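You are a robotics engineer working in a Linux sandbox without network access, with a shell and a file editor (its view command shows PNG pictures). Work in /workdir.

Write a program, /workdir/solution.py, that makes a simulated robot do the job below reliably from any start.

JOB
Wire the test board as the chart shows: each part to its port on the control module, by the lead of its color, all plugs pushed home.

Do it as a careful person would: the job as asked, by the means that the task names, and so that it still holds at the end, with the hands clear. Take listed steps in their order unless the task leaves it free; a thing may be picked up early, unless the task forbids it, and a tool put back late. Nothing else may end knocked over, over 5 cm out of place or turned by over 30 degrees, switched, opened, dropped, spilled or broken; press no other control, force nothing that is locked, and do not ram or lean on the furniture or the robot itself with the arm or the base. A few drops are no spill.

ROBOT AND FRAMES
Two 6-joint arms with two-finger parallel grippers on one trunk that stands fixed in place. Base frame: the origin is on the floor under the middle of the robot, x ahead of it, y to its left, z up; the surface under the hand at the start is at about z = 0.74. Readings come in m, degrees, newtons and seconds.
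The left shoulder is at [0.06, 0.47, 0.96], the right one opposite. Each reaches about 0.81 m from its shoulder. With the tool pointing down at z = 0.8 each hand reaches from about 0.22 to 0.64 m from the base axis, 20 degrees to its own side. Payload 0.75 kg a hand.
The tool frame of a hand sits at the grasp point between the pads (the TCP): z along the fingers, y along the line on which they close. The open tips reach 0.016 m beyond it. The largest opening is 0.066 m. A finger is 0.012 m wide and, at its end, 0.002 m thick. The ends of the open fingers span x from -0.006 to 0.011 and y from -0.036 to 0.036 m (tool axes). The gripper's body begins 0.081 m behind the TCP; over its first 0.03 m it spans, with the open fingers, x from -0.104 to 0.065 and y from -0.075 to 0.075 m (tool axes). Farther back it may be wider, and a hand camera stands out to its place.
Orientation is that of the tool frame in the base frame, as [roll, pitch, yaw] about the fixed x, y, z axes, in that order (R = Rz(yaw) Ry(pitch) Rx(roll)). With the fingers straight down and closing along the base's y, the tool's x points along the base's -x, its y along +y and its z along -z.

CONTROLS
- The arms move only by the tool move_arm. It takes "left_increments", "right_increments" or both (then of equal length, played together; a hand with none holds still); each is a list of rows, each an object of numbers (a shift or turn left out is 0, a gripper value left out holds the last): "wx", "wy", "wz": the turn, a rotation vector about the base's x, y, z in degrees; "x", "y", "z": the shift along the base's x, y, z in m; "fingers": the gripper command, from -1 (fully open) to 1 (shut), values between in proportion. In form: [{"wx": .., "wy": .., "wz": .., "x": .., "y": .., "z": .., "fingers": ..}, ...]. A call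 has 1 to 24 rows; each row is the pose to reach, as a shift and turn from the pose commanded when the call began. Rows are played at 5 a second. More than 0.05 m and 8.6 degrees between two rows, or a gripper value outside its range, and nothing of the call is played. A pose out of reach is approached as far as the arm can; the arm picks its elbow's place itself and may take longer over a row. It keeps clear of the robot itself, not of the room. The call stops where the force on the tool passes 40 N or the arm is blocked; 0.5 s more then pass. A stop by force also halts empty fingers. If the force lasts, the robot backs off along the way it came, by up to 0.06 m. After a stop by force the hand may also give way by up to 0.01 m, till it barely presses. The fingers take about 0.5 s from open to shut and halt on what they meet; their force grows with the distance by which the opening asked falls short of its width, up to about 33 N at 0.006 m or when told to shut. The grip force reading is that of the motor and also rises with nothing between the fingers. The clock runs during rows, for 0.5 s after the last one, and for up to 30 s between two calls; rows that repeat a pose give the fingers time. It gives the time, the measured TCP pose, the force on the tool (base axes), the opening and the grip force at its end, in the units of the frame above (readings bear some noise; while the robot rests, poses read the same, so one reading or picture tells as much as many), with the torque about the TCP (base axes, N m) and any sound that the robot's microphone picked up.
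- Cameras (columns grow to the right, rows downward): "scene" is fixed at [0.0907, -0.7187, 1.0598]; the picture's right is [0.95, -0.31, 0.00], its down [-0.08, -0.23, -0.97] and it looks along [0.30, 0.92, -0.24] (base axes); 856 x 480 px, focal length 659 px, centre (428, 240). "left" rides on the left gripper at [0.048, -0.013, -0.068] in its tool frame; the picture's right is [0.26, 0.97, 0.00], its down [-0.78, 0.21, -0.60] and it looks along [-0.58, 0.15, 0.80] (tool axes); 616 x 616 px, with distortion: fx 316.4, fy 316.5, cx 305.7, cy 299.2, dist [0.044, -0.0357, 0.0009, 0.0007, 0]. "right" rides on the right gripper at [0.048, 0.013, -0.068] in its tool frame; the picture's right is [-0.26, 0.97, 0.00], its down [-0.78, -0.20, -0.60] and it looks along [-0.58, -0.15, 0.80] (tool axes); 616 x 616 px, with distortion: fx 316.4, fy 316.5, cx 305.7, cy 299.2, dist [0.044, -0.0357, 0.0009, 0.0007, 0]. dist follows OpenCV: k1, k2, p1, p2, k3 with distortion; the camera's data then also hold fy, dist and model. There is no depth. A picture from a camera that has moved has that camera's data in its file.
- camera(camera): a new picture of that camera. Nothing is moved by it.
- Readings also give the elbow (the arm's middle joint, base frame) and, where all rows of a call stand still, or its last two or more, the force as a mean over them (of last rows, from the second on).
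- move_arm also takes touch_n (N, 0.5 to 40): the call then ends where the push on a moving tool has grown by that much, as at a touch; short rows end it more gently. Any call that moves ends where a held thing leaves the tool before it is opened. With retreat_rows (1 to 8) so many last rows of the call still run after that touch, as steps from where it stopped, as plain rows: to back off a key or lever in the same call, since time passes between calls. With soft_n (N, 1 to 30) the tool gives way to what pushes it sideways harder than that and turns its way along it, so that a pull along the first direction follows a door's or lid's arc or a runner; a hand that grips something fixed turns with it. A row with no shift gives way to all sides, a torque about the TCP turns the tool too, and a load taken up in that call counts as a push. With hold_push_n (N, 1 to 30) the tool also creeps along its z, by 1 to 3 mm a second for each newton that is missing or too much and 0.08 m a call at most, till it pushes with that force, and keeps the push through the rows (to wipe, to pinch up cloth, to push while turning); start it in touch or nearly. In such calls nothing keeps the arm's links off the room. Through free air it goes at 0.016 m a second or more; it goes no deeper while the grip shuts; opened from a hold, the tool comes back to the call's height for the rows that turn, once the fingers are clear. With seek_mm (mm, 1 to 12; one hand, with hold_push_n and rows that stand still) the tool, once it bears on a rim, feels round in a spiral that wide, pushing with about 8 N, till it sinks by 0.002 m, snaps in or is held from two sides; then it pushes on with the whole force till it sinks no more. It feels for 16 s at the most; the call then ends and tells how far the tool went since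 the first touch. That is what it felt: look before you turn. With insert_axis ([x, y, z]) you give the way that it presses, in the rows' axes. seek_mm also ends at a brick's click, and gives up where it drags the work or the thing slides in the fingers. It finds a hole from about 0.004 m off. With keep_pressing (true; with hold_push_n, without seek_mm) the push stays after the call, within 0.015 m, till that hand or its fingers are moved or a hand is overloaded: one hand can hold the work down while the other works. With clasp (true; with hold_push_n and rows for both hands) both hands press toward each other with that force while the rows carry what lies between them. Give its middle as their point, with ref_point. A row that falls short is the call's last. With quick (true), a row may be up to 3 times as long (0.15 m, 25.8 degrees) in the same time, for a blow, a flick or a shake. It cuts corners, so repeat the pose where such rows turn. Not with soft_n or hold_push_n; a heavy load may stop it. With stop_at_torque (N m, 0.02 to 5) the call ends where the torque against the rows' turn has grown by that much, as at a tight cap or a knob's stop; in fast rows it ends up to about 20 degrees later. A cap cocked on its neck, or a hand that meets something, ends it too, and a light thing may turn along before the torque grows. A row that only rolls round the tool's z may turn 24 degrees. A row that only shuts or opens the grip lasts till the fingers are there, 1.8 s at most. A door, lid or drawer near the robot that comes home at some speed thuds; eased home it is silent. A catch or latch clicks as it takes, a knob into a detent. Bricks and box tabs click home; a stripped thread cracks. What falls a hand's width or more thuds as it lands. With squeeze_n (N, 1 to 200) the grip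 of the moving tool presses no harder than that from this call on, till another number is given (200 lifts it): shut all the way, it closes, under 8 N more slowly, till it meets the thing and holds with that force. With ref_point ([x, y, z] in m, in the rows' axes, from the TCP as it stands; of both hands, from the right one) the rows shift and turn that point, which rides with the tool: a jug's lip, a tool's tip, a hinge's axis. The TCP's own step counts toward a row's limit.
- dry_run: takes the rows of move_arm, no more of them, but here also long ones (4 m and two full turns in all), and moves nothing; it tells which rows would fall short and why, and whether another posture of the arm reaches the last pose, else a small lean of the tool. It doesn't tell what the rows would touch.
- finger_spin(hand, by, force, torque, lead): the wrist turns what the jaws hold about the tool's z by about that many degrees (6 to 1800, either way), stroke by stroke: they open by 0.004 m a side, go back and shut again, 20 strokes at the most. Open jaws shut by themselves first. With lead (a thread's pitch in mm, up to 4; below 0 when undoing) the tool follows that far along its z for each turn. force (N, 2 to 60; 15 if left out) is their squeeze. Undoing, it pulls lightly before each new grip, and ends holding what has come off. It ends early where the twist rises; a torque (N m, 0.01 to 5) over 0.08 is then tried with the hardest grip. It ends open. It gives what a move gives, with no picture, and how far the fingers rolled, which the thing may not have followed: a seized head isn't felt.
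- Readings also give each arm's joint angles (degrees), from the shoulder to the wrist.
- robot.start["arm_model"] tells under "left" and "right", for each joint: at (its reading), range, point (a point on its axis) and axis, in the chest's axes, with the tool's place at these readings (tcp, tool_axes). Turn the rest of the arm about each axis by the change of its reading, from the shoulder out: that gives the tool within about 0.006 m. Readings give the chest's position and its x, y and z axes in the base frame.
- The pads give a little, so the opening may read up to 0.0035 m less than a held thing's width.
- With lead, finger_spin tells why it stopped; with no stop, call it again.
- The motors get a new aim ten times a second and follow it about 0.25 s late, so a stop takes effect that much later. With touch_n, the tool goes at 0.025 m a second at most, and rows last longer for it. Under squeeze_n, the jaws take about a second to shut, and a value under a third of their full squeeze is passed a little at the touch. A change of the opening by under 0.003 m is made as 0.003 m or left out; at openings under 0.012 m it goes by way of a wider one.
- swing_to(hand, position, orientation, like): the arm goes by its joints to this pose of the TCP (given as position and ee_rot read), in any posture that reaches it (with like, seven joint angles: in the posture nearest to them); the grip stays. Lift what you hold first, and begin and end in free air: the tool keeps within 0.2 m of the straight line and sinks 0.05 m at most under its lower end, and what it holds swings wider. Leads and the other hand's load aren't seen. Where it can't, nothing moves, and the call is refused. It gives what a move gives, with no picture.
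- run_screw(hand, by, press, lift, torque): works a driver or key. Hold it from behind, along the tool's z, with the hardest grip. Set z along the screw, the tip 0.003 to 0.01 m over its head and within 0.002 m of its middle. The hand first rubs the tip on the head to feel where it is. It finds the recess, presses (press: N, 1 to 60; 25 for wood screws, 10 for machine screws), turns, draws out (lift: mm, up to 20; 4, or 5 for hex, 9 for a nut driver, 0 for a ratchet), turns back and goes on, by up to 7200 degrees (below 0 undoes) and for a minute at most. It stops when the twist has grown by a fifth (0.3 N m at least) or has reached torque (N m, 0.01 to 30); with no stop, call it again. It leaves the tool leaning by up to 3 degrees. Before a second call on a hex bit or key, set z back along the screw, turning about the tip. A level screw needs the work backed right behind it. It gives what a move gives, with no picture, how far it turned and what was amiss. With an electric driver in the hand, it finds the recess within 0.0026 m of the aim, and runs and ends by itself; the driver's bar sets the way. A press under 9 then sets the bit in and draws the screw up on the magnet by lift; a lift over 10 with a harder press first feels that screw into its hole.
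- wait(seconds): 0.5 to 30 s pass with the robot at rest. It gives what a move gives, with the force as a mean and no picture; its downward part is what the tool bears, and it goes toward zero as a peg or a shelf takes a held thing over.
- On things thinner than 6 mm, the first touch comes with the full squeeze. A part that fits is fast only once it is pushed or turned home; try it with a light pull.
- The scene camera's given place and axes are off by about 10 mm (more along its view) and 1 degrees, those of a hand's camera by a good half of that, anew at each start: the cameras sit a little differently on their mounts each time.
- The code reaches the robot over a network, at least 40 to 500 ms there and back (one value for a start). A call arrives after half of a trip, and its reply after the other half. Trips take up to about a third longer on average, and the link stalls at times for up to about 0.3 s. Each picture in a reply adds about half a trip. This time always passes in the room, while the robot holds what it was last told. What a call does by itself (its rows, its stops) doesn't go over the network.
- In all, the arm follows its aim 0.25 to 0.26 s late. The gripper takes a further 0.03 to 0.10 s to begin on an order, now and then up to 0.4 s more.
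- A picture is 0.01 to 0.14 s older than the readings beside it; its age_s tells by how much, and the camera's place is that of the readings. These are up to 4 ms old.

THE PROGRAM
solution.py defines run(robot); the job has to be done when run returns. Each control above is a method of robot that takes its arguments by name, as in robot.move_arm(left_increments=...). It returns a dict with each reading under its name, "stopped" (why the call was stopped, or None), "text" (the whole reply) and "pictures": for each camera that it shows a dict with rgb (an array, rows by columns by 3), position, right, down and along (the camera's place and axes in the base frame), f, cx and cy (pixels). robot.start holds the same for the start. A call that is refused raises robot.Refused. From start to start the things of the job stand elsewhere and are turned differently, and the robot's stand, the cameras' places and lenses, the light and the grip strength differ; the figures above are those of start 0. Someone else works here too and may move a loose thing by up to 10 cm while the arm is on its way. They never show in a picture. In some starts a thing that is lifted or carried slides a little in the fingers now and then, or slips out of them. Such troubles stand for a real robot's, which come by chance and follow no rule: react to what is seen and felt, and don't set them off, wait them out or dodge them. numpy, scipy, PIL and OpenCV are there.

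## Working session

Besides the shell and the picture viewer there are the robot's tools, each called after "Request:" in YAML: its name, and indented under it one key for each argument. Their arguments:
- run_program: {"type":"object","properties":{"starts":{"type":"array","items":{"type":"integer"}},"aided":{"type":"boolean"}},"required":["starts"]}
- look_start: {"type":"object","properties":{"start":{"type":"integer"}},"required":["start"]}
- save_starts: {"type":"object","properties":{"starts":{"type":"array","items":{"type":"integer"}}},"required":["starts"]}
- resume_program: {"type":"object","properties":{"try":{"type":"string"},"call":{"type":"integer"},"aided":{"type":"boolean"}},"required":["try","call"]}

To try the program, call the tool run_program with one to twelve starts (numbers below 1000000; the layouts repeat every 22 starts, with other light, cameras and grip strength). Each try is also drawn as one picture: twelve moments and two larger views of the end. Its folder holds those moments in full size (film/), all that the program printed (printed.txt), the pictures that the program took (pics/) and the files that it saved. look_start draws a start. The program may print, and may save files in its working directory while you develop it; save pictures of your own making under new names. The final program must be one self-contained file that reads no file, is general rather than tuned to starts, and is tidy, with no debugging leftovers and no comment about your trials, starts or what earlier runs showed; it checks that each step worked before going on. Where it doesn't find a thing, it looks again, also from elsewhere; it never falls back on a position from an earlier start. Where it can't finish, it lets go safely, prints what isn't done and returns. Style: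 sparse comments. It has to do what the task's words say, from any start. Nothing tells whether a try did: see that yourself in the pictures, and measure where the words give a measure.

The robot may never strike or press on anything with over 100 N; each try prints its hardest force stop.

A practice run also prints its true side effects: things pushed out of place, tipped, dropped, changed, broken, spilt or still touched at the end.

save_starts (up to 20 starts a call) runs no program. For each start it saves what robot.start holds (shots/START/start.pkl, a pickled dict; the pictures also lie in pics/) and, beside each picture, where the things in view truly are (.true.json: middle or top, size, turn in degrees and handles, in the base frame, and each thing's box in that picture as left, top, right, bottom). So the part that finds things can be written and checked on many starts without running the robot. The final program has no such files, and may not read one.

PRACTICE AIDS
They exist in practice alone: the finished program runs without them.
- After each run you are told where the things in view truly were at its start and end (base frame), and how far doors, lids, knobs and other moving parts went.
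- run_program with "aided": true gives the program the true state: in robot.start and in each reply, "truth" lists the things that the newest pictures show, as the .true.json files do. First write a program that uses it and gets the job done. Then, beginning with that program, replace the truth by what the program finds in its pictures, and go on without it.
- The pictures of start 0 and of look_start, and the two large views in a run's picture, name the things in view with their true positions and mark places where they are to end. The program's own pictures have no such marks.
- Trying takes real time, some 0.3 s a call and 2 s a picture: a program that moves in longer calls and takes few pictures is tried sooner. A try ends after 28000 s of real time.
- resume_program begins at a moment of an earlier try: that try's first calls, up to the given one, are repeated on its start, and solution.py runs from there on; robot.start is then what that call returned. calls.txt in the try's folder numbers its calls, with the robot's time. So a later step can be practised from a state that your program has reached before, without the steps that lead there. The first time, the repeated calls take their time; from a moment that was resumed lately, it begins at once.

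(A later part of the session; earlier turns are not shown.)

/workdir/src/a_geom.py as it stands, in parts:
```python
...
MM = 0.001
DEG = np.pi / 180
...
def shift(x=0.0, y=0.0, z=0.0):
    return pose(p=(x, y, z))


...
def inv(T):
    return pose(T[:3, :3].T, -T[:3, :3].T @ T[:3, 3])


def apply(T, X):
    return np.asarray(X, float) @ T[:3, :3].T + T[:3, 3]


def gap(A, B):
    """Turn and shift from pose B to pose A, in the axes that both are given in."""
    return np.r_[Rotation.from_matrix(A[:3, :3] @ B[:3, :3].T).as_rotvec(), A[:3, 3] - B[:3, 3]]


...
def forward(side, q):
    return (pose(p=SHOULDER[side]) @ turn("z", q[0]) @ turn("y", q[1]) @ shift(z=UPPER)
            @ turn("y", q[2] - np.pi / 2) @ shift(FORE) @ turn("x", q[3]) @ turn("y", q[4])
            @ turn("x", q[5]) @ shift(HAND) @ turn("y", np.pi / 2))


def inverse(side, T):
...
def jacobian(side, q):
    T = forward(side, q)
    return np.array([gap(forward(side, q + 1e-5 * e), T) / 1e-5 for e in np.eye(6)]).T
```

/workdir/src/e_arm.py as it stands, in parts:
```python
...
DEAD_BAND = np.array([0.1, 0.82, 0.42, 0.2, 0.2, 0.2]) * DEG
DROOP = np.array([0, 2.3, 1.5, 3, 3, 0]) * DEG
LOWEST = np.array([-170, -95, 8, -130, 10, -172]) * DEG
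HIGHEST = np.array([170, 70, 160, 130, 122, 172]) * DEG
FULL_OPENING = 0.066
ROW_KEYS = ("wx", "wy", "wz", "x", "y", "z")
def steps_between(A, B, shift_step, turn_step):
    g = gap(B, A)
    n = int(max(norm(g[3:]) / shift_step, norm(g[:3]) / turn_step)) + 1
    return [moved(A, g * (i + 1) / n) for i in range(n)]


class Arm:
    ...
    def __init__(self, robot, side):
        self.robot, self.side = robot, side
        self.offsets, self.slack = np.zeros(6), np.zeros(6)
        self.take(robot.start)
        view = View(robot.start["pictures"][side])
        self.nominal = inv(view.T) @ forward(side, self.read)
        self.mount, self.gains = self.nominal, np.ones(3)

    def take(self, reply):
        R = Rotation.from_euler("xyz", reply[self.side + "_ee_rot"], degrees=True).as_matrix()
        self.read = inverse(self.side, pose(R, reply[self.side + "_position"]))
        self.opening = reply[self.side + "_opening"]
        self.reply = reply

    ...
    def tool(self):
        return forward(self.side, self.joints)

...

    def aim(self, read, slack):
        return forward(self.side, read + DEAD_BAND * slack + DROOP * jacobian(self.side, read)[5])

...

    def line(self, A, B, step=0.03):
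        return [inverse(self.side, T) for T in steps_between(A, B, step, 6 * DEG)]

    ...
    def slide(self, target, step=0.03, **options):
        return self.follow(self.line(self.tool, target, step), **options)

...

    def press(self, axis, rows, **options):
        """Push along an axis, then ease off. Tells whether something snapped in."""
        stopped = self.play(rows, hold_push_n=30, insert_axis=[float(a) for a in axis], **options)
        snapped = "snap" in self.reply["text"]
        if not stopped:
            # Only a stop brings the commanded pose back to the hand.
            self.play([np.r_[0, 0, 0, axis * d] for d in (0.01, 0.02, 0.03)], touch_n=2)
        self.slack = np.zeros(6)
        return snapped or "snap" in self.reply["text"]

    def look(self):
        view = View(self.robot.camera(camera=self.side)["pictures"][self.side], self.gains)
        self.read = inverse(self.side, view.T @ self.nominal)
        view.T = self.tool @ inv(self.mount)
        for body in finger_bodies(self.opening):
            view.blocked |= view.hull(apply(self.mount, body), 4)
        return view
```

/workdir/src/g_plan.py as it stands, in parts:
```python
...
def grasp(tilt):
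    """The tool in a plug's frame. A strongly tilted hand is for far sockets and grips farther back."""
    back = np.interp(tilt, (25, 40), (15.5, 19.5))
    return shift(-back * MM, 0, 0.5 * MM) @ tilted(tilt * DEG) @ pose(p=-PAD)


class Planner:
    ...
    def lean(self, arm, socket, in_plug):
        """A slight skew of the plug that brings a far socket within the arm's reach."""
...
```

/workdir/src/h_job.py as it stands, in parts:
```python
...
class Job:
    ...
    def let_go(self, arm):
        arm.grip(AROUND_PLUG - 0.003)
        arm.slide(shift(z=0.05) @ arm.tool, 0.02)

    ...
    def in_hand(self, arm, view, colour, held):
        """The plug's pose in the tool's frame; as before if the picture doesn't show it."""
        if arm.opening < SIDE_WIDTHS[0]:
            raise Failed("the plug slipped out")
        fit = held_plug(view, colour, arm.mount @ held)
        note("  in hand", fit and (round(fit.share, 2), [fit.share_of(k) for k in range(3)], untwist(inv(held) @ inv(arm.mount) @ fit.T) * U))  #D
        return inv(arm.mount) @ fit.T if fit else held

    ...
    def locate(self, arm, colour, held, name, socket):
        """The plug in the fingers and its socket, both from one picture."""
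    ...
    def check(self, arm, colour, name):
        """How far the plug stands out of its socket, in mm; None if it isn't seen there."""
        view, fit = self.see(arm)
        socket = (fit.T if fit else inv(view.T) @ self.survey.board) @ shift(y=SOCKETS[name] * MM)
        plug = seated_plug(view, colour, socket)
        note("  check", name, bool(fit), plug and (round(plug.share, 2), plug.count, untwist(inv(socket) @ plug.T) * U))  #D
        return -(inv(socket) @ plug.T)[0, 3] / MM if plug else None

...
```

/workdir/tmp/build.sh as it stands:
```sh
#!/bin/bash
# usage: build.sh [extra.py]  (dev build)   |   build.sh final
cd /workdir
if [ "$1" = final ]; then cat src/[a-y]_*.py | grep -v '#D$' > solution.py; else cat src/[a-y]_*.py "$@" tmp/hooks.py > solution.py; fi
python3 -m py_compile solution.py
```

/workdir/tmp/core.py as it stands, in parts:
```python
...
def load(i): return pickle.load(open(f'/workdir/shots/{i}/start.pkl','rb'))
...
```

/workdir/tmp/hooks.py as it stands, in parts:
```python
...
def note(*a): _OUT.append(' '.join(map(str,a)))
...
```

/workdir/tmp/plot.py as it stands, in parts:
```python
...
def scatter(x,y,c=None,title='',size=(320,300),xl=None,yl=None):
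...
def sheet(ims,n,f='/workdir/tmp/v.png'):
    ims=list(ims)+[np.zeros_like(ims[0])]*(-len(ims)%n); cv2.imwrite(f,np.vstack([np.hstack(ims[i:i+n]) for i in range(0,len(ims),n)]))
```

View /workdir/tmp/v.png

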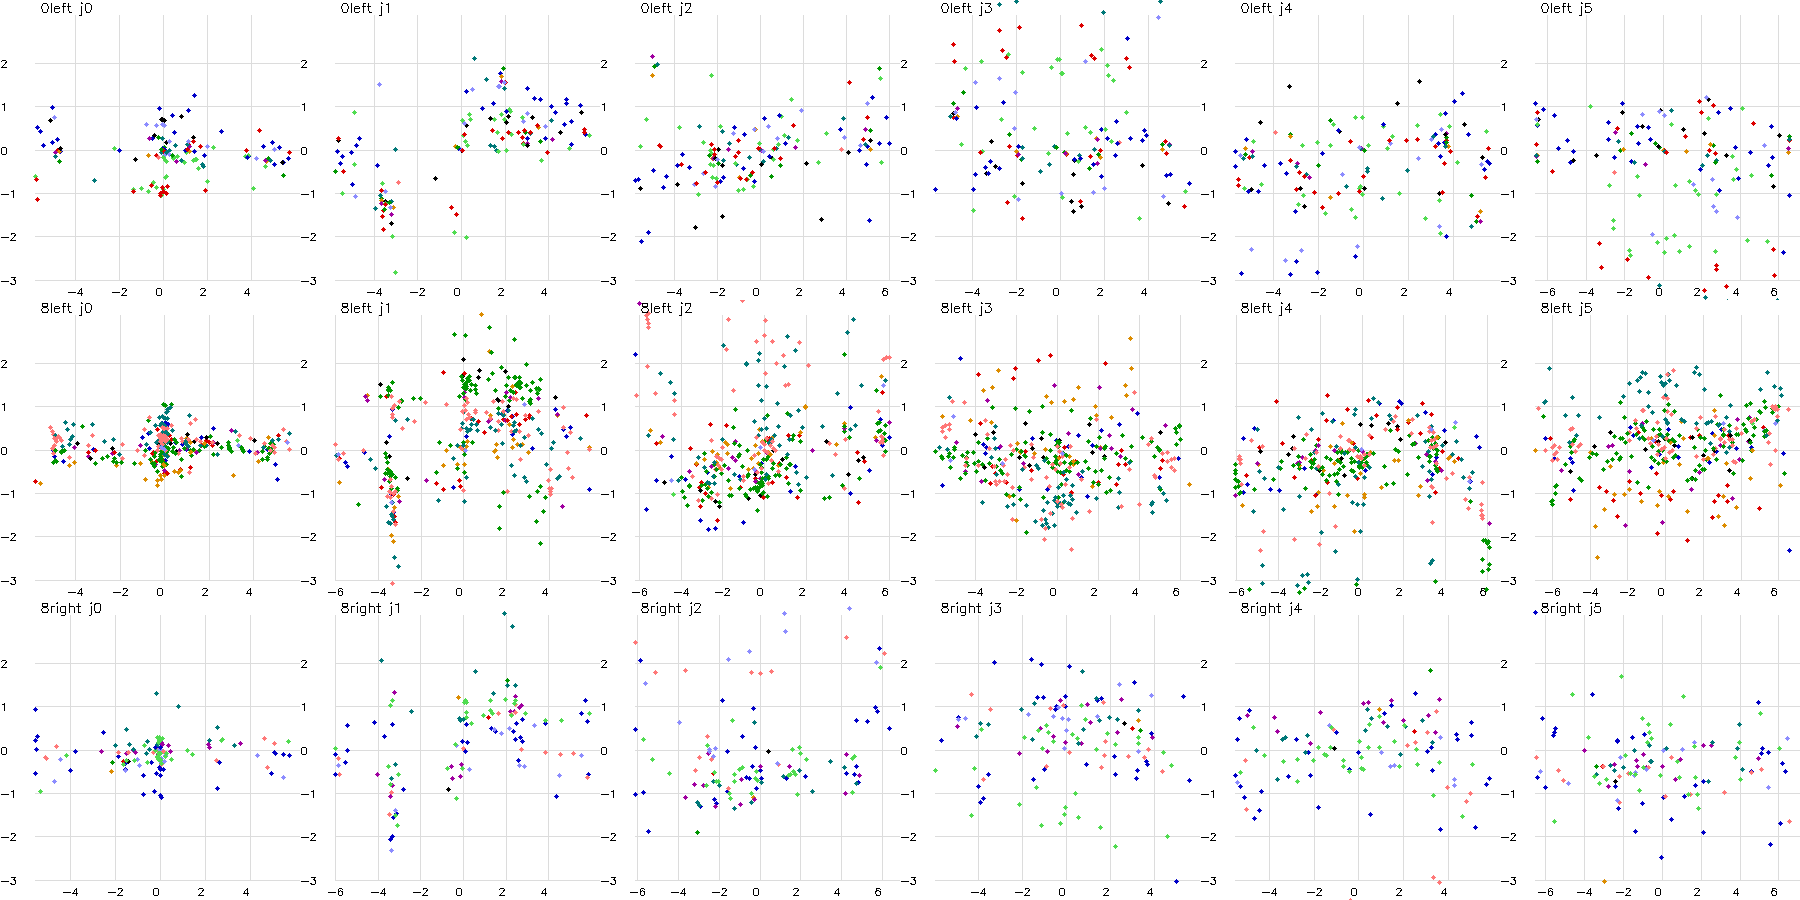

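```bash
cd /workdir; cat > tmp/lag2.py <<'E'
exec(open('/workdir/tmp/core.py').read()); exec(open('/workdir/tmp/plot.py').read())
out=pickle.load(open('/workdir/tmp/lag.pkl','rb'))
import collections
c=collections.Counter((o['st'],o['side'],o['seg']) for o in out); print(c.most_common(6))
ims=[]
for key,_ in c.most_common(3):
    P=[o for o in out if (o['st'],o['side'],o['seg'])==key]
    for j in range(6): ims.append(scatter([o['i'] for o in P],[o['lag'][j] for o in P],[(0 if o['s'][j]>0 else 1 if o['s'][j]<0 else 6) for o in P],f'{key} j{j}',(300,300),yl=(-3,3)))
sheet(ims,6)
key=c.most_common(1)[0][0]
for o in [o for o in out if (o['st'],o['side'],o['seg'])==key][:40]: print(o['i'],o['n'],'dc',o['dc'][[0,1,2,4]].round(1),'lag',o['lag'].round(2),'q0',round(o['q'][0]/DEG))
E
python3 tmp/lag2.py
```

```text
[((8, 'left', 12), 108), ((8, 'left', 15), 57), ((8, 'left', 17), 56), ((8, 'right', 9), 32), ((0, 'left', 9), 30), ((8, 'right', 0), 29)]
299 7 dc [-1.9 -4.6  8.2 -3.3] lag [-0.27 -0.89  0.54  0.09 -0.88 -0.26] q0 -44
300 9 dc [ -3.8  -2.2  14.2 -11.1] lag [-0.32  1.55 -0.67  0.28 -0.68 -0.7 ] q0 -48
301 3 dc [-0.   1.8 -0.2 -0.9] lag [-0.33  2.83 -0.56 -0.93 -0.69 -0.22] q0 -48
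302 3 dc [ 0.   1.5  0.8 -0. ] lag [-0.61  4.29  0.19 -1.9  -0.37  0.05] q0 -47
303 4 dc [0. 0. 0. 0.] lag [-0.5   2.54 -0.34 -0.86 -0.2  -0.12] q0 -47
304 2 dc [ 0.9  0.3 -2.3  1.1] lag [ 0.38  2.26 -1.2  -1.05 -0.04  0.59] q0 -47
306 2 dc [ 0.7 -2.   0.1 -0.6] lag [ 0.09  0.17 -0.68  0.02 -0.47 -0.01] q0 -46
307 4 dc [0. 0. 0. 0.] lag [ 0.03  0.18 -0.65 -0.28 -0.28  0.44] q0 -46
308 4 dc [ 0.  -5.   0.7  4.2] lag [ 0.04 -0.64 -0.42 -0.34 -0.26  0.08] q0 -46
310 9 dc [-1.   5.5 -1.8 -4.4] lag [-0.32  1.07 -0.33  0.19 -0.36 -0.65] q0 -47
312 9 dc [-1.4  1.   3.  -1.8] lag [-0.29  1.38 -1.1  -0.2  -0.28 -0.09] q0 -48
313 3 dc [-0.   1.5 -0.7 -0.9] lag [-0.23  1.91 -1.04 -0.98 -0.56  0.18] q0 -48
314 2 dc [ 0.3  0.6  0.8 -0.3] lag [-0.22  2.67 -0.23 -1.14 -0.44 -0.45] q0 -48
315 4 dc [0. 0. 0. 0.] lag [-0.16  2.64 -0.22 -1.23 -0.05 -0.31] q0 -48
316 3 dc [ 1.5 -3.  -4.2  6.1] lag [-0.1   0.17 -1.16 -0.66 -0.    0.51] q0 -47
318 3 dc [ 0.  -0.7 -0.7  0. ] lag [-0.08 -0.52 -0.54 -0.09 -0.38  0.26] q0 -47
319 2 dc [-0.  -0.6  1.4 -0.8] lag [-0.1  -0.53  0.25 -0.29 -0.72  0.35] q0 -47
320 4 dc [0. 0. 0. 0.] lag [-0.08 -0.42 -0.17 -0.5  -0.25  0.46] q0 -47
321 4 dc [ 0.  -4.8 -0.5  4.3] lag [-0.03 -0.56 -0.67 -0.47 -0.16  0.48] q0 -47
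323 8 dc [-2.9  3.5  6.7 -7.9] lag [-0.19  1.32 -0.83 -0.05 -0.25 -0.35] q0 -50
325 8 dc [-1.3  1.5  2.7 -0.8] lag [-0.29  1.36 -1.12 -0.27 -0.18 -0.07] q0 -51
326 3 dc [-0.1  1.3 -0.3 -0.5] lag [-0.38  1.48 -0.88 -0.63 -0.29  0.31] q0 -51
327 2 dc [-0.1  0.2  1.1 -0.1] lag [-0.31  1.52 -0.33 -1.1  -0.41  0.89] q0 -51
328 4 dc [0. 0. 0. 0.] lag [-0.15  1.5  -0.58 -1.11 -0.38  0.92] q0 -51
329 4 dc [ 0.  -8.5  1.5  2.6] lag [-0.09 -0.54  0.33 -0.27  0.15 -0.25] q0 -51
330 12 dc [ 22.6   3.8 -49.2  68.3] lag [ 0.12 -1.64  4.89 -0.03 -2.75  1.  ] q0 -29
332 9 dc [-16.5  -0.2  36.1 -57.3] lag [-0.01  1.14  0.64  0.06 -1.01  0.2 ] q0 -45
334 4 dc [ 1.6  4.1 -3.  -0.3] lag [ 0.3   1.37 -0.6  -0.39 -0.58  0.56] q0 -44
336 4 dc [ 0.1  2.1 -0.2 -1.6] lag [ 0.25  1.49 -0.81 -0.49 -0.4   0.38] q0 -44
337 4 dc [0. 0. 0. 0.] lag [ 0.19  1.48 -0.78 -0.4  -0.35  0.35] q0 -44
338 4 dc [0. 0. 0. 0.] lag [ 0.05  1.43 -0.74 -0.2  -0.06  0.19] q0 -43
339 4 dc [ 0.  -7.4  0.2  5.8] lag [ 0.07 -0.88  0.14 -0.11 -0.49 -0.21] q0 -43
340 8 dc [ 14.7   1.  -32.4  53.2] lag [ 0.08 -0.98  3.78 -0.12 -2.1   1.06] q0 -29
342 11 dc [-22.   -3.4  47.7 -66. ] lag [-0.02  1.36  0.21  0.14 -0.69 -0.85] q0 -51
344 5 dc [ 5.6  5.7 -9.7  2.7] lag [ 0.    1.43 -0.96 -0.18  0.14  0.42] q0 -45
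346 4 dc [-0.4  2.  -0.2 -1.8] lag [-0.21  1.52 -0.92  0.28 -0.43 -0.16] q0 -45
347 4 dc [0. 0. 0. 0.] lag [-0.07  1.3  -0.61 -0.43 -0.4   0.61] q0 -45
348 4 dc [0. 0. 0. 0.] lag [-0.05  1.31 -0.67 -0.28  0.01  0.35] q0 -45
349 4 dc [ 0.  -7.6  0.4  5.6] lag [-0.02 -0.29 -0.77 -0.54  0.16  0.35] q0 -46
350 9 dc [ 16.8   4.2 -39.6  60.4] lag [-0.22 -2.17  5.96  0.01 -3.21  0.88] q0 -28
```

View /workdir/tmp/v.png

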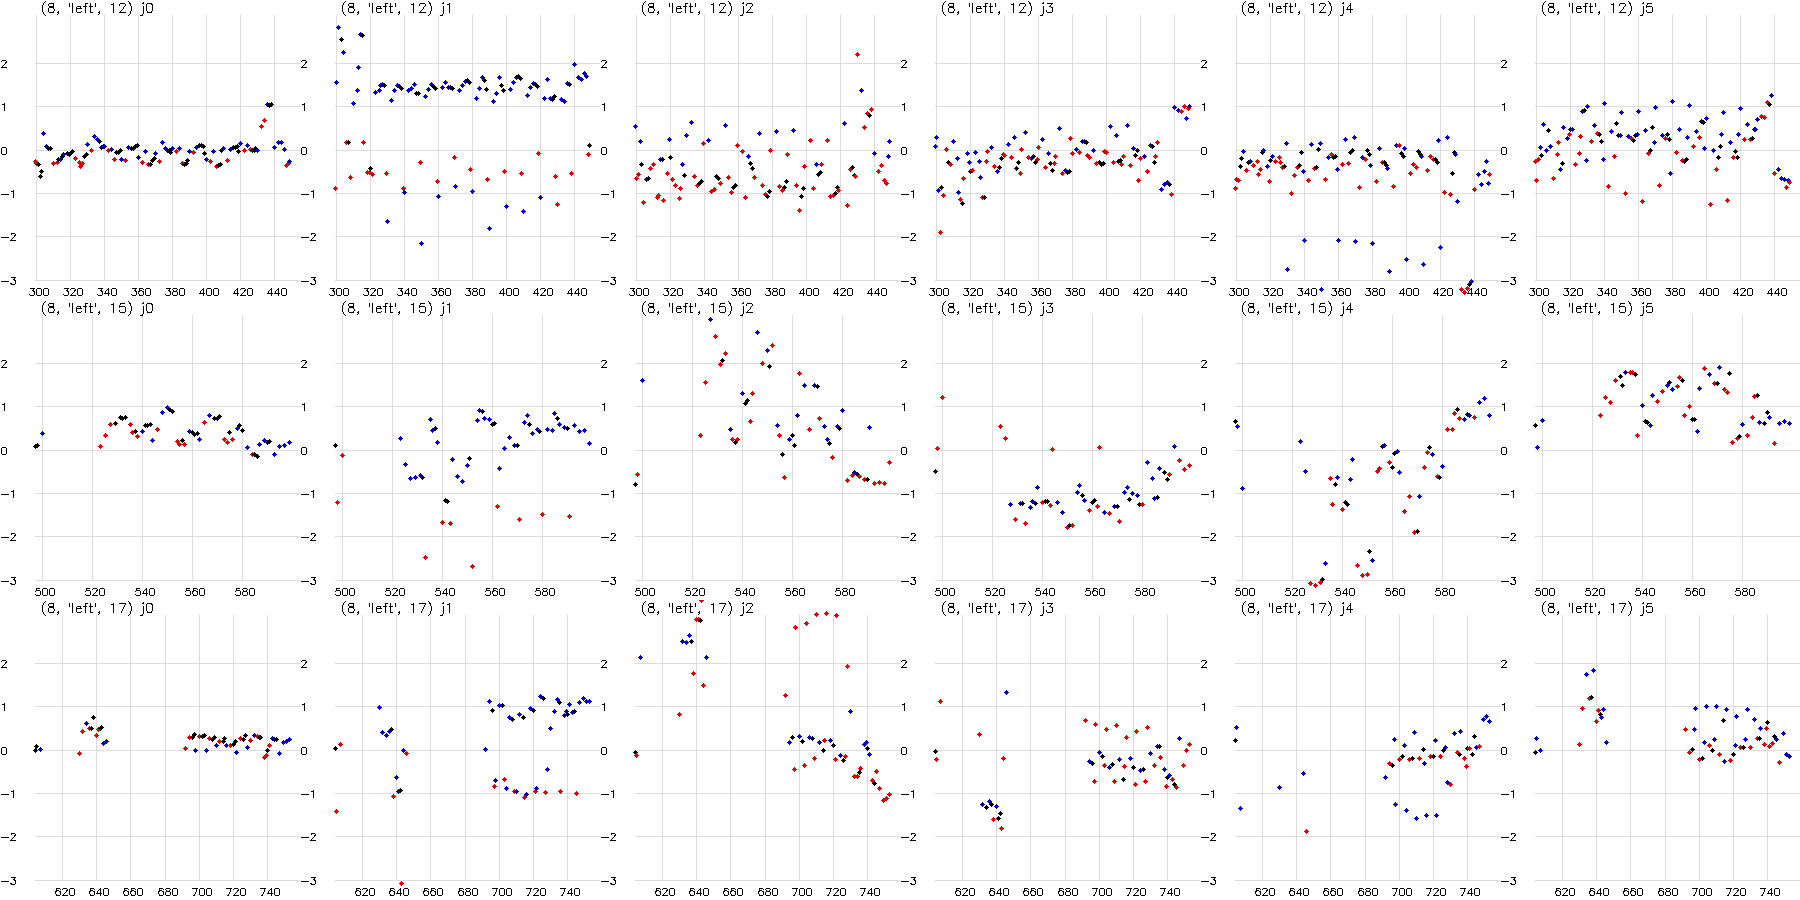

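```bash
cd /workdir; cat > tmp/lag3.py <<'E'
exec(open('/workdir/tmp/core.py').read())
out=pickle.load(open('/workdir/tmp/lag.pkl','rb'))
import re
# approach phases: calls whose following camera call came from locate
ok=set()
for run,st in (('010_start0',0),('010_start8',8)):
    L=pickle.load(open(f'/workdir/runs/{run}/log.pkl','rb'))
    for i,(n,k,e) in enumerate(L):
        if n=='move_arm' and 'seek_mm' in k:
            j=i-1
            while not (L[j][0]=='move_arm' and len(list(L[j][1].values())[0])>8 and i-j>6) and i-j<11: j-=1
            ok|={(st,c+1) for c in range(j,i)}
seqs=[];cur=[]
for o in out:
    if (o['st'],o['i']) in ok and (not cur or (o['i']-cur[-1]['i']<=2 and o['side']==cur[-1]['side'])): cur.append(o)
    else:
        if len(cur)>2: seqs.append(cur)
        cur=[o] if (o['st'],o['i']) in ok else []
print(len(seqs),sum(map(len,seqs)))
for s in seqs[:9]:
    print()
    for o in s: print(o['st'],o['side'][0],o['i'],'dc',o['dc'].round(1),'dq',o['dq'].round(1),'lag',o['lag'].round(2))
for j in range(6):
    best=[]
    for db in np.arange(0,1.2,.05):
        for a in (1,.7,.5,.35):
            E=[]
            for s in seqs:
                b=None; sg=0
                for o in s:
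                    sg=o['s'][j] or sg; r=o['lag'][j]-db*sg
                    if b is not None: E.append(r-b); b+=a*(r-b)
                    else: b=r
            best.append((np.sqrt(np.mean(np.square(E))),db,a))
    print(j,np.round(min(best),2),np.round(min(b for b in best if b[2]==1),2))
E
python3 tmp/lag3.py | sed 's/  */ /g'
```

```text
26 130

0 l 124 dc [ -4.4 -2.3 8.6 19.6 -35.6 61.2] dq [ -3.8 -3.5 7.9 15.9 -35.1 64.5] lag [-0.7 0.02 0.73 3.42 -0.2 -3.47]
0 l 126 dc [ 1.3 0.7 -3. -2.7 0.9 4.7] dq [ 1. 0.8 -2.8 -2.7 1.2 4.7] lag [-0.37 -0.01 0.55 3.36 -0.48 -3.49]
0 l 128 dc [ 1. 0.8 -1. -1.1 0.1 1.6] dq [ 1. 0.7 -0.9 -1.2 0.1 1.5] lag [-0.34 0.07 0.44 3.43 -0.44 -3.41]
0 l 130 dc [ 0.4 0.6 -1. 0.9 0. 0.2] dq [ 0.3 0.6 -0.7 1.2 0.1 -0.1] lag [-0.25 0.1 0.15 3.18 -0.49 -3.13]

0 l 168 dc [ -0.5 6.7 -8.7 -3.6 -14.9 71.1] dq [ -0.1 4.3 -7.9 -4.7 -16.5 71.9] lag [ 0.33 0.75 -0.8 -0.53 0.64 0.34]
0 l 170 dc [-1.1 -1.9 2. 7.2 -3.7 -5.7] dq [-0.5 -0.5 2.8 7.1 -4.5 -5.3] lag [-0.22 -0.66 -1.61 -0.36 1.45 -0.12]
0 l 172 dc [ 0.5 2.9 -3.6 0. 2.1 1. ] dq [ 0.1 1.4 -3.4 0.2 2. 0.4] lag [ 0.17 0.78 -1.79 -0.57 1.59 0.47]
0 l 174 dc [ 0.7 0.5 -0.7 -1.1 0.2 1.3] dq [ 0.6 0.6 -1. -0.9 0.7 1.4] lag [ 0.29 0.72 -1.54 -0.77 1.08 0.39]

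0 l 192 dc [ 11. -4.7 17. 18.9 -38.9 79.2] dq [ 11.8 -7.2 17.5 14.7 -40.6 84. ] lag [-0.2 1.51 0.1 3.06 -0.13 -3.63]
0 l 194 dc [ 1.5 1.2 -4.6 -9.4 3.8 9.8] dq [ 1.2 1.2 -3.7 -7.9 3.5 7.7] lag [ 0.08 1.55 -0.8 1.57 0.25 -1.55]
0 l 196 dc [ 0.9 0.8 -1.4 -1.5 0.4 2.5] dq [ 0.9 0.9 -1.3 -1.3 0.5 2.3] lag [ 0.07 1.46 -0.84 1.34 0.16 -1.31]
0 l 198 dc [ 0.6 0.9 -2.1 -2.3 1.6 2.6] dq [ 0.5 0.9 -2.4 -2.6 1.9 2.7] lag [ 0.21 1.47 -0.54 1.64 -0.2 -1.42]
0 l 199 dc [ 0.1 0.1 1.1 0.9 -0.7 -0.7] dq [ 0.1 0.2 0.3 0.5 -0.4 -0.2] lag [ 0.2 1.39 0.26 2.04 -0.56 -1.95]

0 l 281 dc [ 0.3 0. -0.3 -1. 0.1 1.5] dq [ 0.4 0.1 -0.4 -1.3 -0.1 1.7] lag [-0.05 0.7 -0.94 -1.06 0.74 0.73]
0 l 282 dc [0. 0. 0. 0. 0. 0.] dq [ 0.2 0. -0.1 0. -0. 0.1] lag [-0.21 0.68 -0.83 -1.1 0.76 0.59]
0 l 283 dc [-0. -7.4 0. -4.6 5.1 5.3] dq [ 0.1 -5.5 -0.5 -5.7 5. 6.6] lag [-0.26 -1.23 -0.32 -0.03 0.82 -0.69]
0 l 285 dc [ 0.4 4.7 -1.9 1.1 -0.4 -0.9] dq [ 0.4 2.7 -2.4 0.6 0.4 -0.5] lag [-0.29 0.75 0.18 0.41 0.03 -1.05]
0 l 287 dc [ 0.8 1.1 -2.4 0.6 -0.6 0.9] dq [ 0.7 1.2 -1.6 0.5 -0.7 0.6] lag [-0.21 0.7 -0.63 0.51 0.09 -0.73]
0 l 289 dc [ 0.6 0.7 -1.3 -0. 0.8 0.6] dq [ 0.6 0.7 -1.3 0.1 0.3 0.9] lag [-0.25 0.7 -0.65 0.39 0.55 -0.94]
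0 l 291 dc [ 0.3 0.5 -1.4 1.5 0.3 -2.6] dq [ 0.2 0.8 -1.7 1.7 0.5 -2.7] lag [-0.16 0.39 -0.32 0.19 0.32 -0.81]

0 l 306 dc [ 6.9 7.8 -6.8 6.7 -27.8 85.5] dq [ 7.8 6.2 -6.2 3.6 -30.1 88.8] lag [-0.18 1.16 -0.1 2.57 0.25 -2.37]
0 l 308 dc [ 0.8 1. -4.8 -9.2 4.5 10.1] dq [ 0.7 1.3 -4.5 -7.6 4.6 8.4] lag [-0.04 0.89 -0.41 0.98 0.14 -0.66]
0 l 310 dc [ 0.1 0.4 -0.3 1.8 -1.2 -1.7] dq [ 0. 0.4 -0.3 2.1 -1. -2.1] lag [ 0.01 0.96 -0.44 0.67 -0.09 -0.18]
0 l 312 dc [ 0.4 0.8 -1.3 -1.7 1. 2.3] dq [ 0.4 0.7 -1. -2.2 0.3 3. ] lag [-0.01 1.07 -0.72 1.09 0.59 -0.93]

0 l 341 dc [ 8.3 7.1 -6.8 43.2 5.2 -115.2] dq [ 7.4 5.3 -6.6 46.6 4.1 -118.8] lag [-0.02 0.55 -0.33 -1.31 0.08 0.85]
0 l 343 dc [ 0.5 1.2 -3.8 0.5 2. 1.2] dq [ 0.4 1.4 -3.3 0.4 1.8 1.2] lag [ 0.02 0.4 -0.77 -1.2 0.24 0.86]
0 l 345 dc [ 0.8 0.7 -1.2 -1.3 0.5 1.3] dq [ 0.6 0.7 -1.2 -0.9 0.5 1.1] lag [ 0.19 0.45 -0.74 -1.59 0.21 1.12]
0 l 347 dc [ 0.8 0.9 -1.9 -1.4 1.1 2.2] dq [ 0.9 1.1 -2.2 -1.8 1.1 2.3] lag [ 0.07 0.27 -0.51 -1.2 0.22 1.03]

0 r 51 dc [ -1.4 -4.2 14.3 -3.3 -20.6 -82.9] dq [ -1.8 -6.9 14.7 -1.8 -21.4 -83.7] lag [-0.07 1.23 -1.18 -0.16 0.34 0.16]
0 r 53 dc [-0.6 1.4 -2.7 -0.9 -0. -0.6] dq [-0.5 1.5 -2. -0.7 -0.3 -0.8] lag [-0.18 1.13 -1.97 -0.32 0.6 0.32]
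0 r 55 dc [-0.7 0.9 -1.9 -0. 1.4 -0.5] dq [-0.7 0.6 -1.3 0. 0.6 -0.4] lag [-0.09 1.39 -2.51 -0.36 1.47 0.2 ]
0 r 57 dc [-0.4 1.2 -2.4 0.7 1.5 -0.9] dq [-0.3 1.3 -2.6 0.6 1.9 -0.9] lag [-0.14 1.23 -2.34 -0.24 1.1 0.19]

0 r 146 dc [ -4.9 -2.3 11.1 -6.9 -31.4 -80.5] dq [ -5.5 -5.4 12.8 -6. -34.1 -80.9] lag [-0.41 0.55 0.39 0.25 0.31 -0.32]
0 r 148 dc [-0.5 1.3 -2.9 -0.7 1.6 -0.6] dq [-0.4 1.5 -2.4 -0.6 1.7 -0.5] lag [-0.54 0.28 -0.09 0.17 0.12 -0.46]
0 r 150 dc [-0.7 0.6 -1.2 0.9 0. -0.9] dq [-0.7 0.6 -1.1 0.5 0.2 -0.7] lag [-0.57 0.25 -0.21 0.54 -0.05 -0.68]
0 r 152 dc [-0.7 0.3 -0.9 0.7 -1. -1.6] dq [-0.8 0.6 -1.3 1.3 -0.7 -2.3] lag [-0.4 0.01 0.2 -0.05 -0.27 0.05]

8 l 34 dc [ -4.7 -2.4 9.9 -5.3 -27.4 84.3] dq [ -4. -4.7 10.3 -6.3 -28.5 84.8] lag [ 0. 0.93 -1.01 0.12 0.49 -0.08]
8 l 36 dc [ 0.4 1.2 -3.3 0.1 1.7 1.5] dq [ 0.4 1.3 -2.4 -0. 1.1 1.7] lag [ 0. 0.92 -1.84 0.23 1.08 -0.28]
8 l 38 dc [ 0.3 0.9 -1.7 0. 1. 0.1] dq [ 0.2 1. -1.8 0.2 1. -0.1] lag [ 0.17 0.81 -1.81 0.08 1.11 -0.1 ]
8 l 40 dc [ 1. 1.6 -3.5 -2.9 3.2 2.6] dq [ 0.9 1.6 -3.7 -2.9 3.4 2.5] lag [ 0.28 0.76 -1.64 0.05 0.87 -0.03]
8 l 41 dc [ 0.1 -1.8 1.2 0.7 -0.8 0.1] dq [ 0.3 -0.2 0.5 0.4 -0.6 0.2] lag [ 0.12 -0.86 -0.95 0.33 0.69 -0.18]
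8 l 42 dc [-0.3 1.7 -1.1 -0.6 0.7 -0.5] dq [ 0. 0.1 -0.4 -0.5 0.3 -0.3] lag [-0.24 0.72 -1.68 0.27 1.06 -0.41]
0 [0.12 0.15 0.7 ] [0.13 0.15 1. ]
1 [0.25 0.8 0.35] [0.29 0.85 1. ]
2 [0.29 0.3 0.35] [0.32 0.3 1. ]
3 [0.35 0.15 0.7 ] [0.35 0.1 1. ]
4 [0.3 0.2 0.5] [0.31 0.15 1. ]
5 [0.42 0.1 0.7 ] [0.42 0.1 1. ]
```

```bash
cd /workdir; python3 - <<'E'
s=open('src/e_arm.py').read()
s=s.replace('''LOWEST =''','''STIFFNESS = np.array([78, 290, 250, 52, 120, 6])
LOWEST =''',1)
s=s.replace('''        self.offsets, self.slack = np.zeros(6), np.zeros(6)
''','''        self.offsets, self.slack = np.zeros(6), np.zeros(6)
        self.pressing = None
''')
a=s.index('    def aim(self'); b=s.index('    def line(self')
s=s[:a]+'''    def aim(self, read, slack, force=(0, 0, 0)):
        """The command under which the soft joints rest at these readings and push with this force."""
        J = jacobian(self.side, read)
        return forward(self.side, read + DEAD_BAND * slack + DROOP * J[5] + J[3:].T @ force / STIFFNESS)

    def play(self, rows, opening=None, **options):
        rows = [dict(zip(ROW_KEYS, map(float, np.r_[row[:3] / DEG, row[3:]]))) for row in rows]
        if opening is not None:
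            rows[0]["fingers"] = float(np.clip(1 - 2 * opening / FULL_OPENING, -1, 1))
        self.take(self.robot.move_arm(**{self.side + "_increments": rows}, **options))
        self.snapped |= "snap" in self.reply["text"]
        return self.reply["stopped"]

    def follow(self, path, opening=None, rest=1, forces=None, **options):
        """Go through these joint angles, each joint led by its dead band. Tells why it stopped, if it did."""
        aims = [self.aim(self.read, self.slack) if self.pressing is None else self.pressing]
        slacks, before = [self.slack], self.joints
        for q, force in zip(path, np.zeros((len(path), 3)) if forces is None else forces):
            slack = np.where(np.abs(q - before) > 0.03 * DEG, np.sign(q - before), slacks[-1])
            more = steps_between(aims[-1], self.aim(q - self.offsets, slack, force), 0.048, 8.3 * DEG)
            aims, slacks, before = aims + more, slacks + [slack] * len(more), q
        aims, slacks = aims + aims[-1:] * rest, slacks + slacks[-1:] * rest
        self.pressing = None if forces is None else aims[-1]
        for first in range(0, len(aims) - 1, 24):
            rows = [gap(T, aims[first]) for T in aims[first + 1:first + 25]]
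            self.slack = slacks[first + len(rows)]
            stopped = self.play(rows, opening, **options)
            if stopped:
                self.pressing = None
                return stopped
        return None

    def press(self, poses, forces):
        """Go through these poses in touch with something, pushing on it with these forces."""
        return self.follow([inverse(self.side, T) for T in poses], forces=forces)

    def relax(self):
        if self.pressing is not None:
            rest = steps_between(self.pressing, self.aim(self.read, np.zeros(6)), 0.025, 3 * DEG)
            self.play([gap(T, self.pressing) for T in rest + rest[-1:]])
            self.pressing, self.slack = None, np.zeros(6)

'''+s[b:]
a=s.index('    def press(self, axis'); b=s.index('    def look(self)')
s=s[:a]+s[b:]
s=s.replace('''        self.pressing = None
        self.take(robot.start)''','''        self.pressing, self.snapped = None, False
        self.take(robot.start)''')
open('src/e_arm.py','w').write(s)
E
cat > tmp/mkstate.py <<'E'
# mkstate.py RUN CALL -> tmp/state.py with restore(robot) from the picture contexts logged up to that call
import sys,pickle,base64,numpy as np
L=pickle.load(open(f'/workdir/runs/{sys.argv[1]}/log.pkl','rb'))[:int(sys.argv[2])]
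S={}
for n,k,e in L:
    if 'ctx' in e: c=e['ctx']; S[c['side']]={a:np.array(c[a]).tolist() for a in ('mount','gains','nominal')}; S['state']=c['state'].tolist(); S['seated']=c['seated']
open('/workdir/tmp/state.py','w').write('_S=%r\n'%S+'''
def restore(robot):
    robot.start=dict(robot.start,pictures={s:dict(rgb=np.zeros((4,4,3)),f=1,cx=0,cy=0,right=[1,0,0],down=[0,1,0],along=[0,0,1],position=[0,0,0]) for s in ('left','right')})
    job=Job(robot); job.survey.state=np.array(_S['state']); job.survey.cov*=.01; job.survey.cov[12:,12:]*=1e-3; job.seated=dict(_S['seated'])
    for i,(s,a) in enumerate(job.arms.items()):
        for k,v in _S[s].items(): setattr(a,k,np.array(v))
        a.offsets=job.survey.state[6*i:6*i+6]
    return job
''')
E
python3 tmp/mkstate.py 010_start8 38; cat > tmp/x_enter.py <<'E'
def run(robot):
    job=restore(robot); arm=job.arms['left']; colour='blue'; job.parked={job.arms['right']}
    held=inv(grasp(20)); rng=np.random.default_rng(1)
    held=job.in_hand(arm,arm.look(),colour,held)
    for name in ('inlet valve','port 1','port 2'):
        socket=job.survey.socket(name); skew=job.planner.lean(arm,socket,inv(held))
        def at(d,y=0,z=0): return socket@shift(d*MM,y*MM,z*MM)@skew@shift(-NOSE[1,0]*MM)@inv(held)
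        def nose(): return apply(inv(socket)@arm.tool@held,[NOSE[1,0]*MM,0,0])/MM
        def F(): return np.array(arm.reply['left_ft_force'])
        arm.slide(at(-26),0.01); held,socket=job.locate(arm,colour,held,name,None); axis=socket[:3,0]
        for oy,oz in ((0,0),(0,0),(1.5,0),(-1.5,0),(0,1.5),(0,-1.5),(0,0),(2.5,0),(0,-2.5),(0,2.5)):
            arm.slide(at(-18,oy,oz),0.004); arm.slide(at(-11,oy,oz),0.004)
            held,socket=job.locate(arm,colour,held,name,socket)
            arm.slide(at(-4,oy,oz),0.004); note('T',name,oy,oz,'pre',nose())
            arm.press([at(d,oy,oz) for d in (-2,-1,0,1,2,2,2)],np.outer([0,0,0,0,1,3,5],axis)); note('   first',nose(),F())
            for r in (1.2,2.2,3.2):
                if nose()[0]>3: break
                A=np.linspace(0,2*np.pi,13)
                arm.press([at(2,r*np.cos(a),r*np.sin(a)) for a in A]+[at(2)]*2,np.outer([5]*15,axis)); note('   circle',r,nose(),F())
            if nose()[0]>3:
                arm.press([at(5)]*2,np.outer([5,5],axis)); note('   deeper',nose(),F())
            arm.relax(); note('   relaxed',nose(),F())
            n=nose(); arm.slide(at(-8,n[1],n[2]),0.004)
            if arm.snapped: note('SNAPPED'); return
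        arm.slide(at(-26),0.006)
    arm.slide(at(-11),0.004); held,socket=job.locate(arm,colour,held,name,socket); arm.slide(at(-4),0.004)
    arm.press([at(d) for d in (-2,-1,0,1,2,2,2)],np.outer([0,0,0,0,1,3,5],axis)); note('   first',nose(),F())
    for r in (1.2,2.2,3.2):
        if nose()[0]>3: break
        arm.press([at(2,r*np.cos(a),r*np.sin(a)) for a in np.linspace(0,2*np.pi,13)]+[at(2)]*2,np.outer([5]*15,axis)); note('   circle',r,nose(),F())
    for f in (5,8,11,14,17,20,24,28,32):
        arm.press([at(min(10,nose()[0]+3))]*2,np.outer([f,f],axis)); note('   push',f,nose(),F(),arm.snapped)
        if arm.snapped: break
    arm.relax(); note('   relaxed',nose(),F()); job.let_go(arm); job.seated[name]=colour; job.check(arm,colour,name)
E
tmp/build.sh tmp/state.py tmp/x_enter.py
```

```text
(no output)
```

Request:
resume_program:
  try: "010_start8"
  call: 38
  aided: true

```text
start 8: the program ran to its end; ended at 594 s after 304 calls; force stops 0; side effects: none; picture: runs/013_start8/film.png
truly, at the start (base frame, m): yellow lead middle [0.277, 0.068, 0.743]; yellow plug middle [0.262, 0.274, 0.748], turned 4.0 degrees; yellow plug middle [0.292, -0.137, 0.748], turned -176.0 degrees; red lead middle [0.404, 0.159, 0.743]; red plug middle [0.412, 0.364, 0.748], turned -2.0 degrees; red plug middle [0.396, -0.047, 0.748], turned 178.0 degrees; white lead middle [0.361, 0.021, 0.743]; white plug middle [0.37, 0.226, 0.748], turned -2.0 degrees; white plug middle [0.352, -0.185, 0.748], turned 178.0 degrees; blue lead middle [0.492, 0.1, 0.743]; blue plug middle [0.494, 0.306, 0.748], turned 0.0 degrees; blue plug middle [0.491, -0.106, 0.748], turned 180.0 degrees; green lead middle [0.462, -0.001, 0.743]; green plug middle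 [0.458, 0.205, 0.748], turned 1.0 degrees; green plug middle [0.467, -0.207, 0.748], turned -179.0 degrees; scaled impeller middle [0.545, 0.45, 0.752], turned -70.0 degrees
truly, at the end (base frame, m): yellow lead middle [0.277, 0.068, 0.743]; yellow plug middle [0.262, 0.274, 0.748], turned 4.0 degrees; yellow plug middle [0.292, -0.137, 0.748], turned -176.0 degrees; red lead middle [0.404, 0.159, 0.743]; red plug middle [0.412, 0.364, 0.748], turned -2.0 degrees; red plug middle [0.396, -0.047, 0.748], turned 178.0 degrees; white lead middle [0.361, 0.021, 0.743]; white plug middle [0.37, 0.226, 0.748], turned -2.0 degrees; white plug middle [0.352, -0.185, 0.748], turned 178.0 degrees; blue lead middle [0.424, 0.035, 0.757]; blue plug middle [0.54, 0.11, 0.78], turned -91.0 degrees; blue plug middle [0.497, -0.109, 0.748], turned -128.0 degrees; green lead middle [0.462, -0.001, 0.743]; green plug middle [0.458, 0.205, 0.748], turned 1.0 degrees; green plug middle [0.467, -0.207, 0.748], turned -179.0 degrees; wiring chart middle [0.86, 0.14, 0.873], turned -84.0 degrees
```

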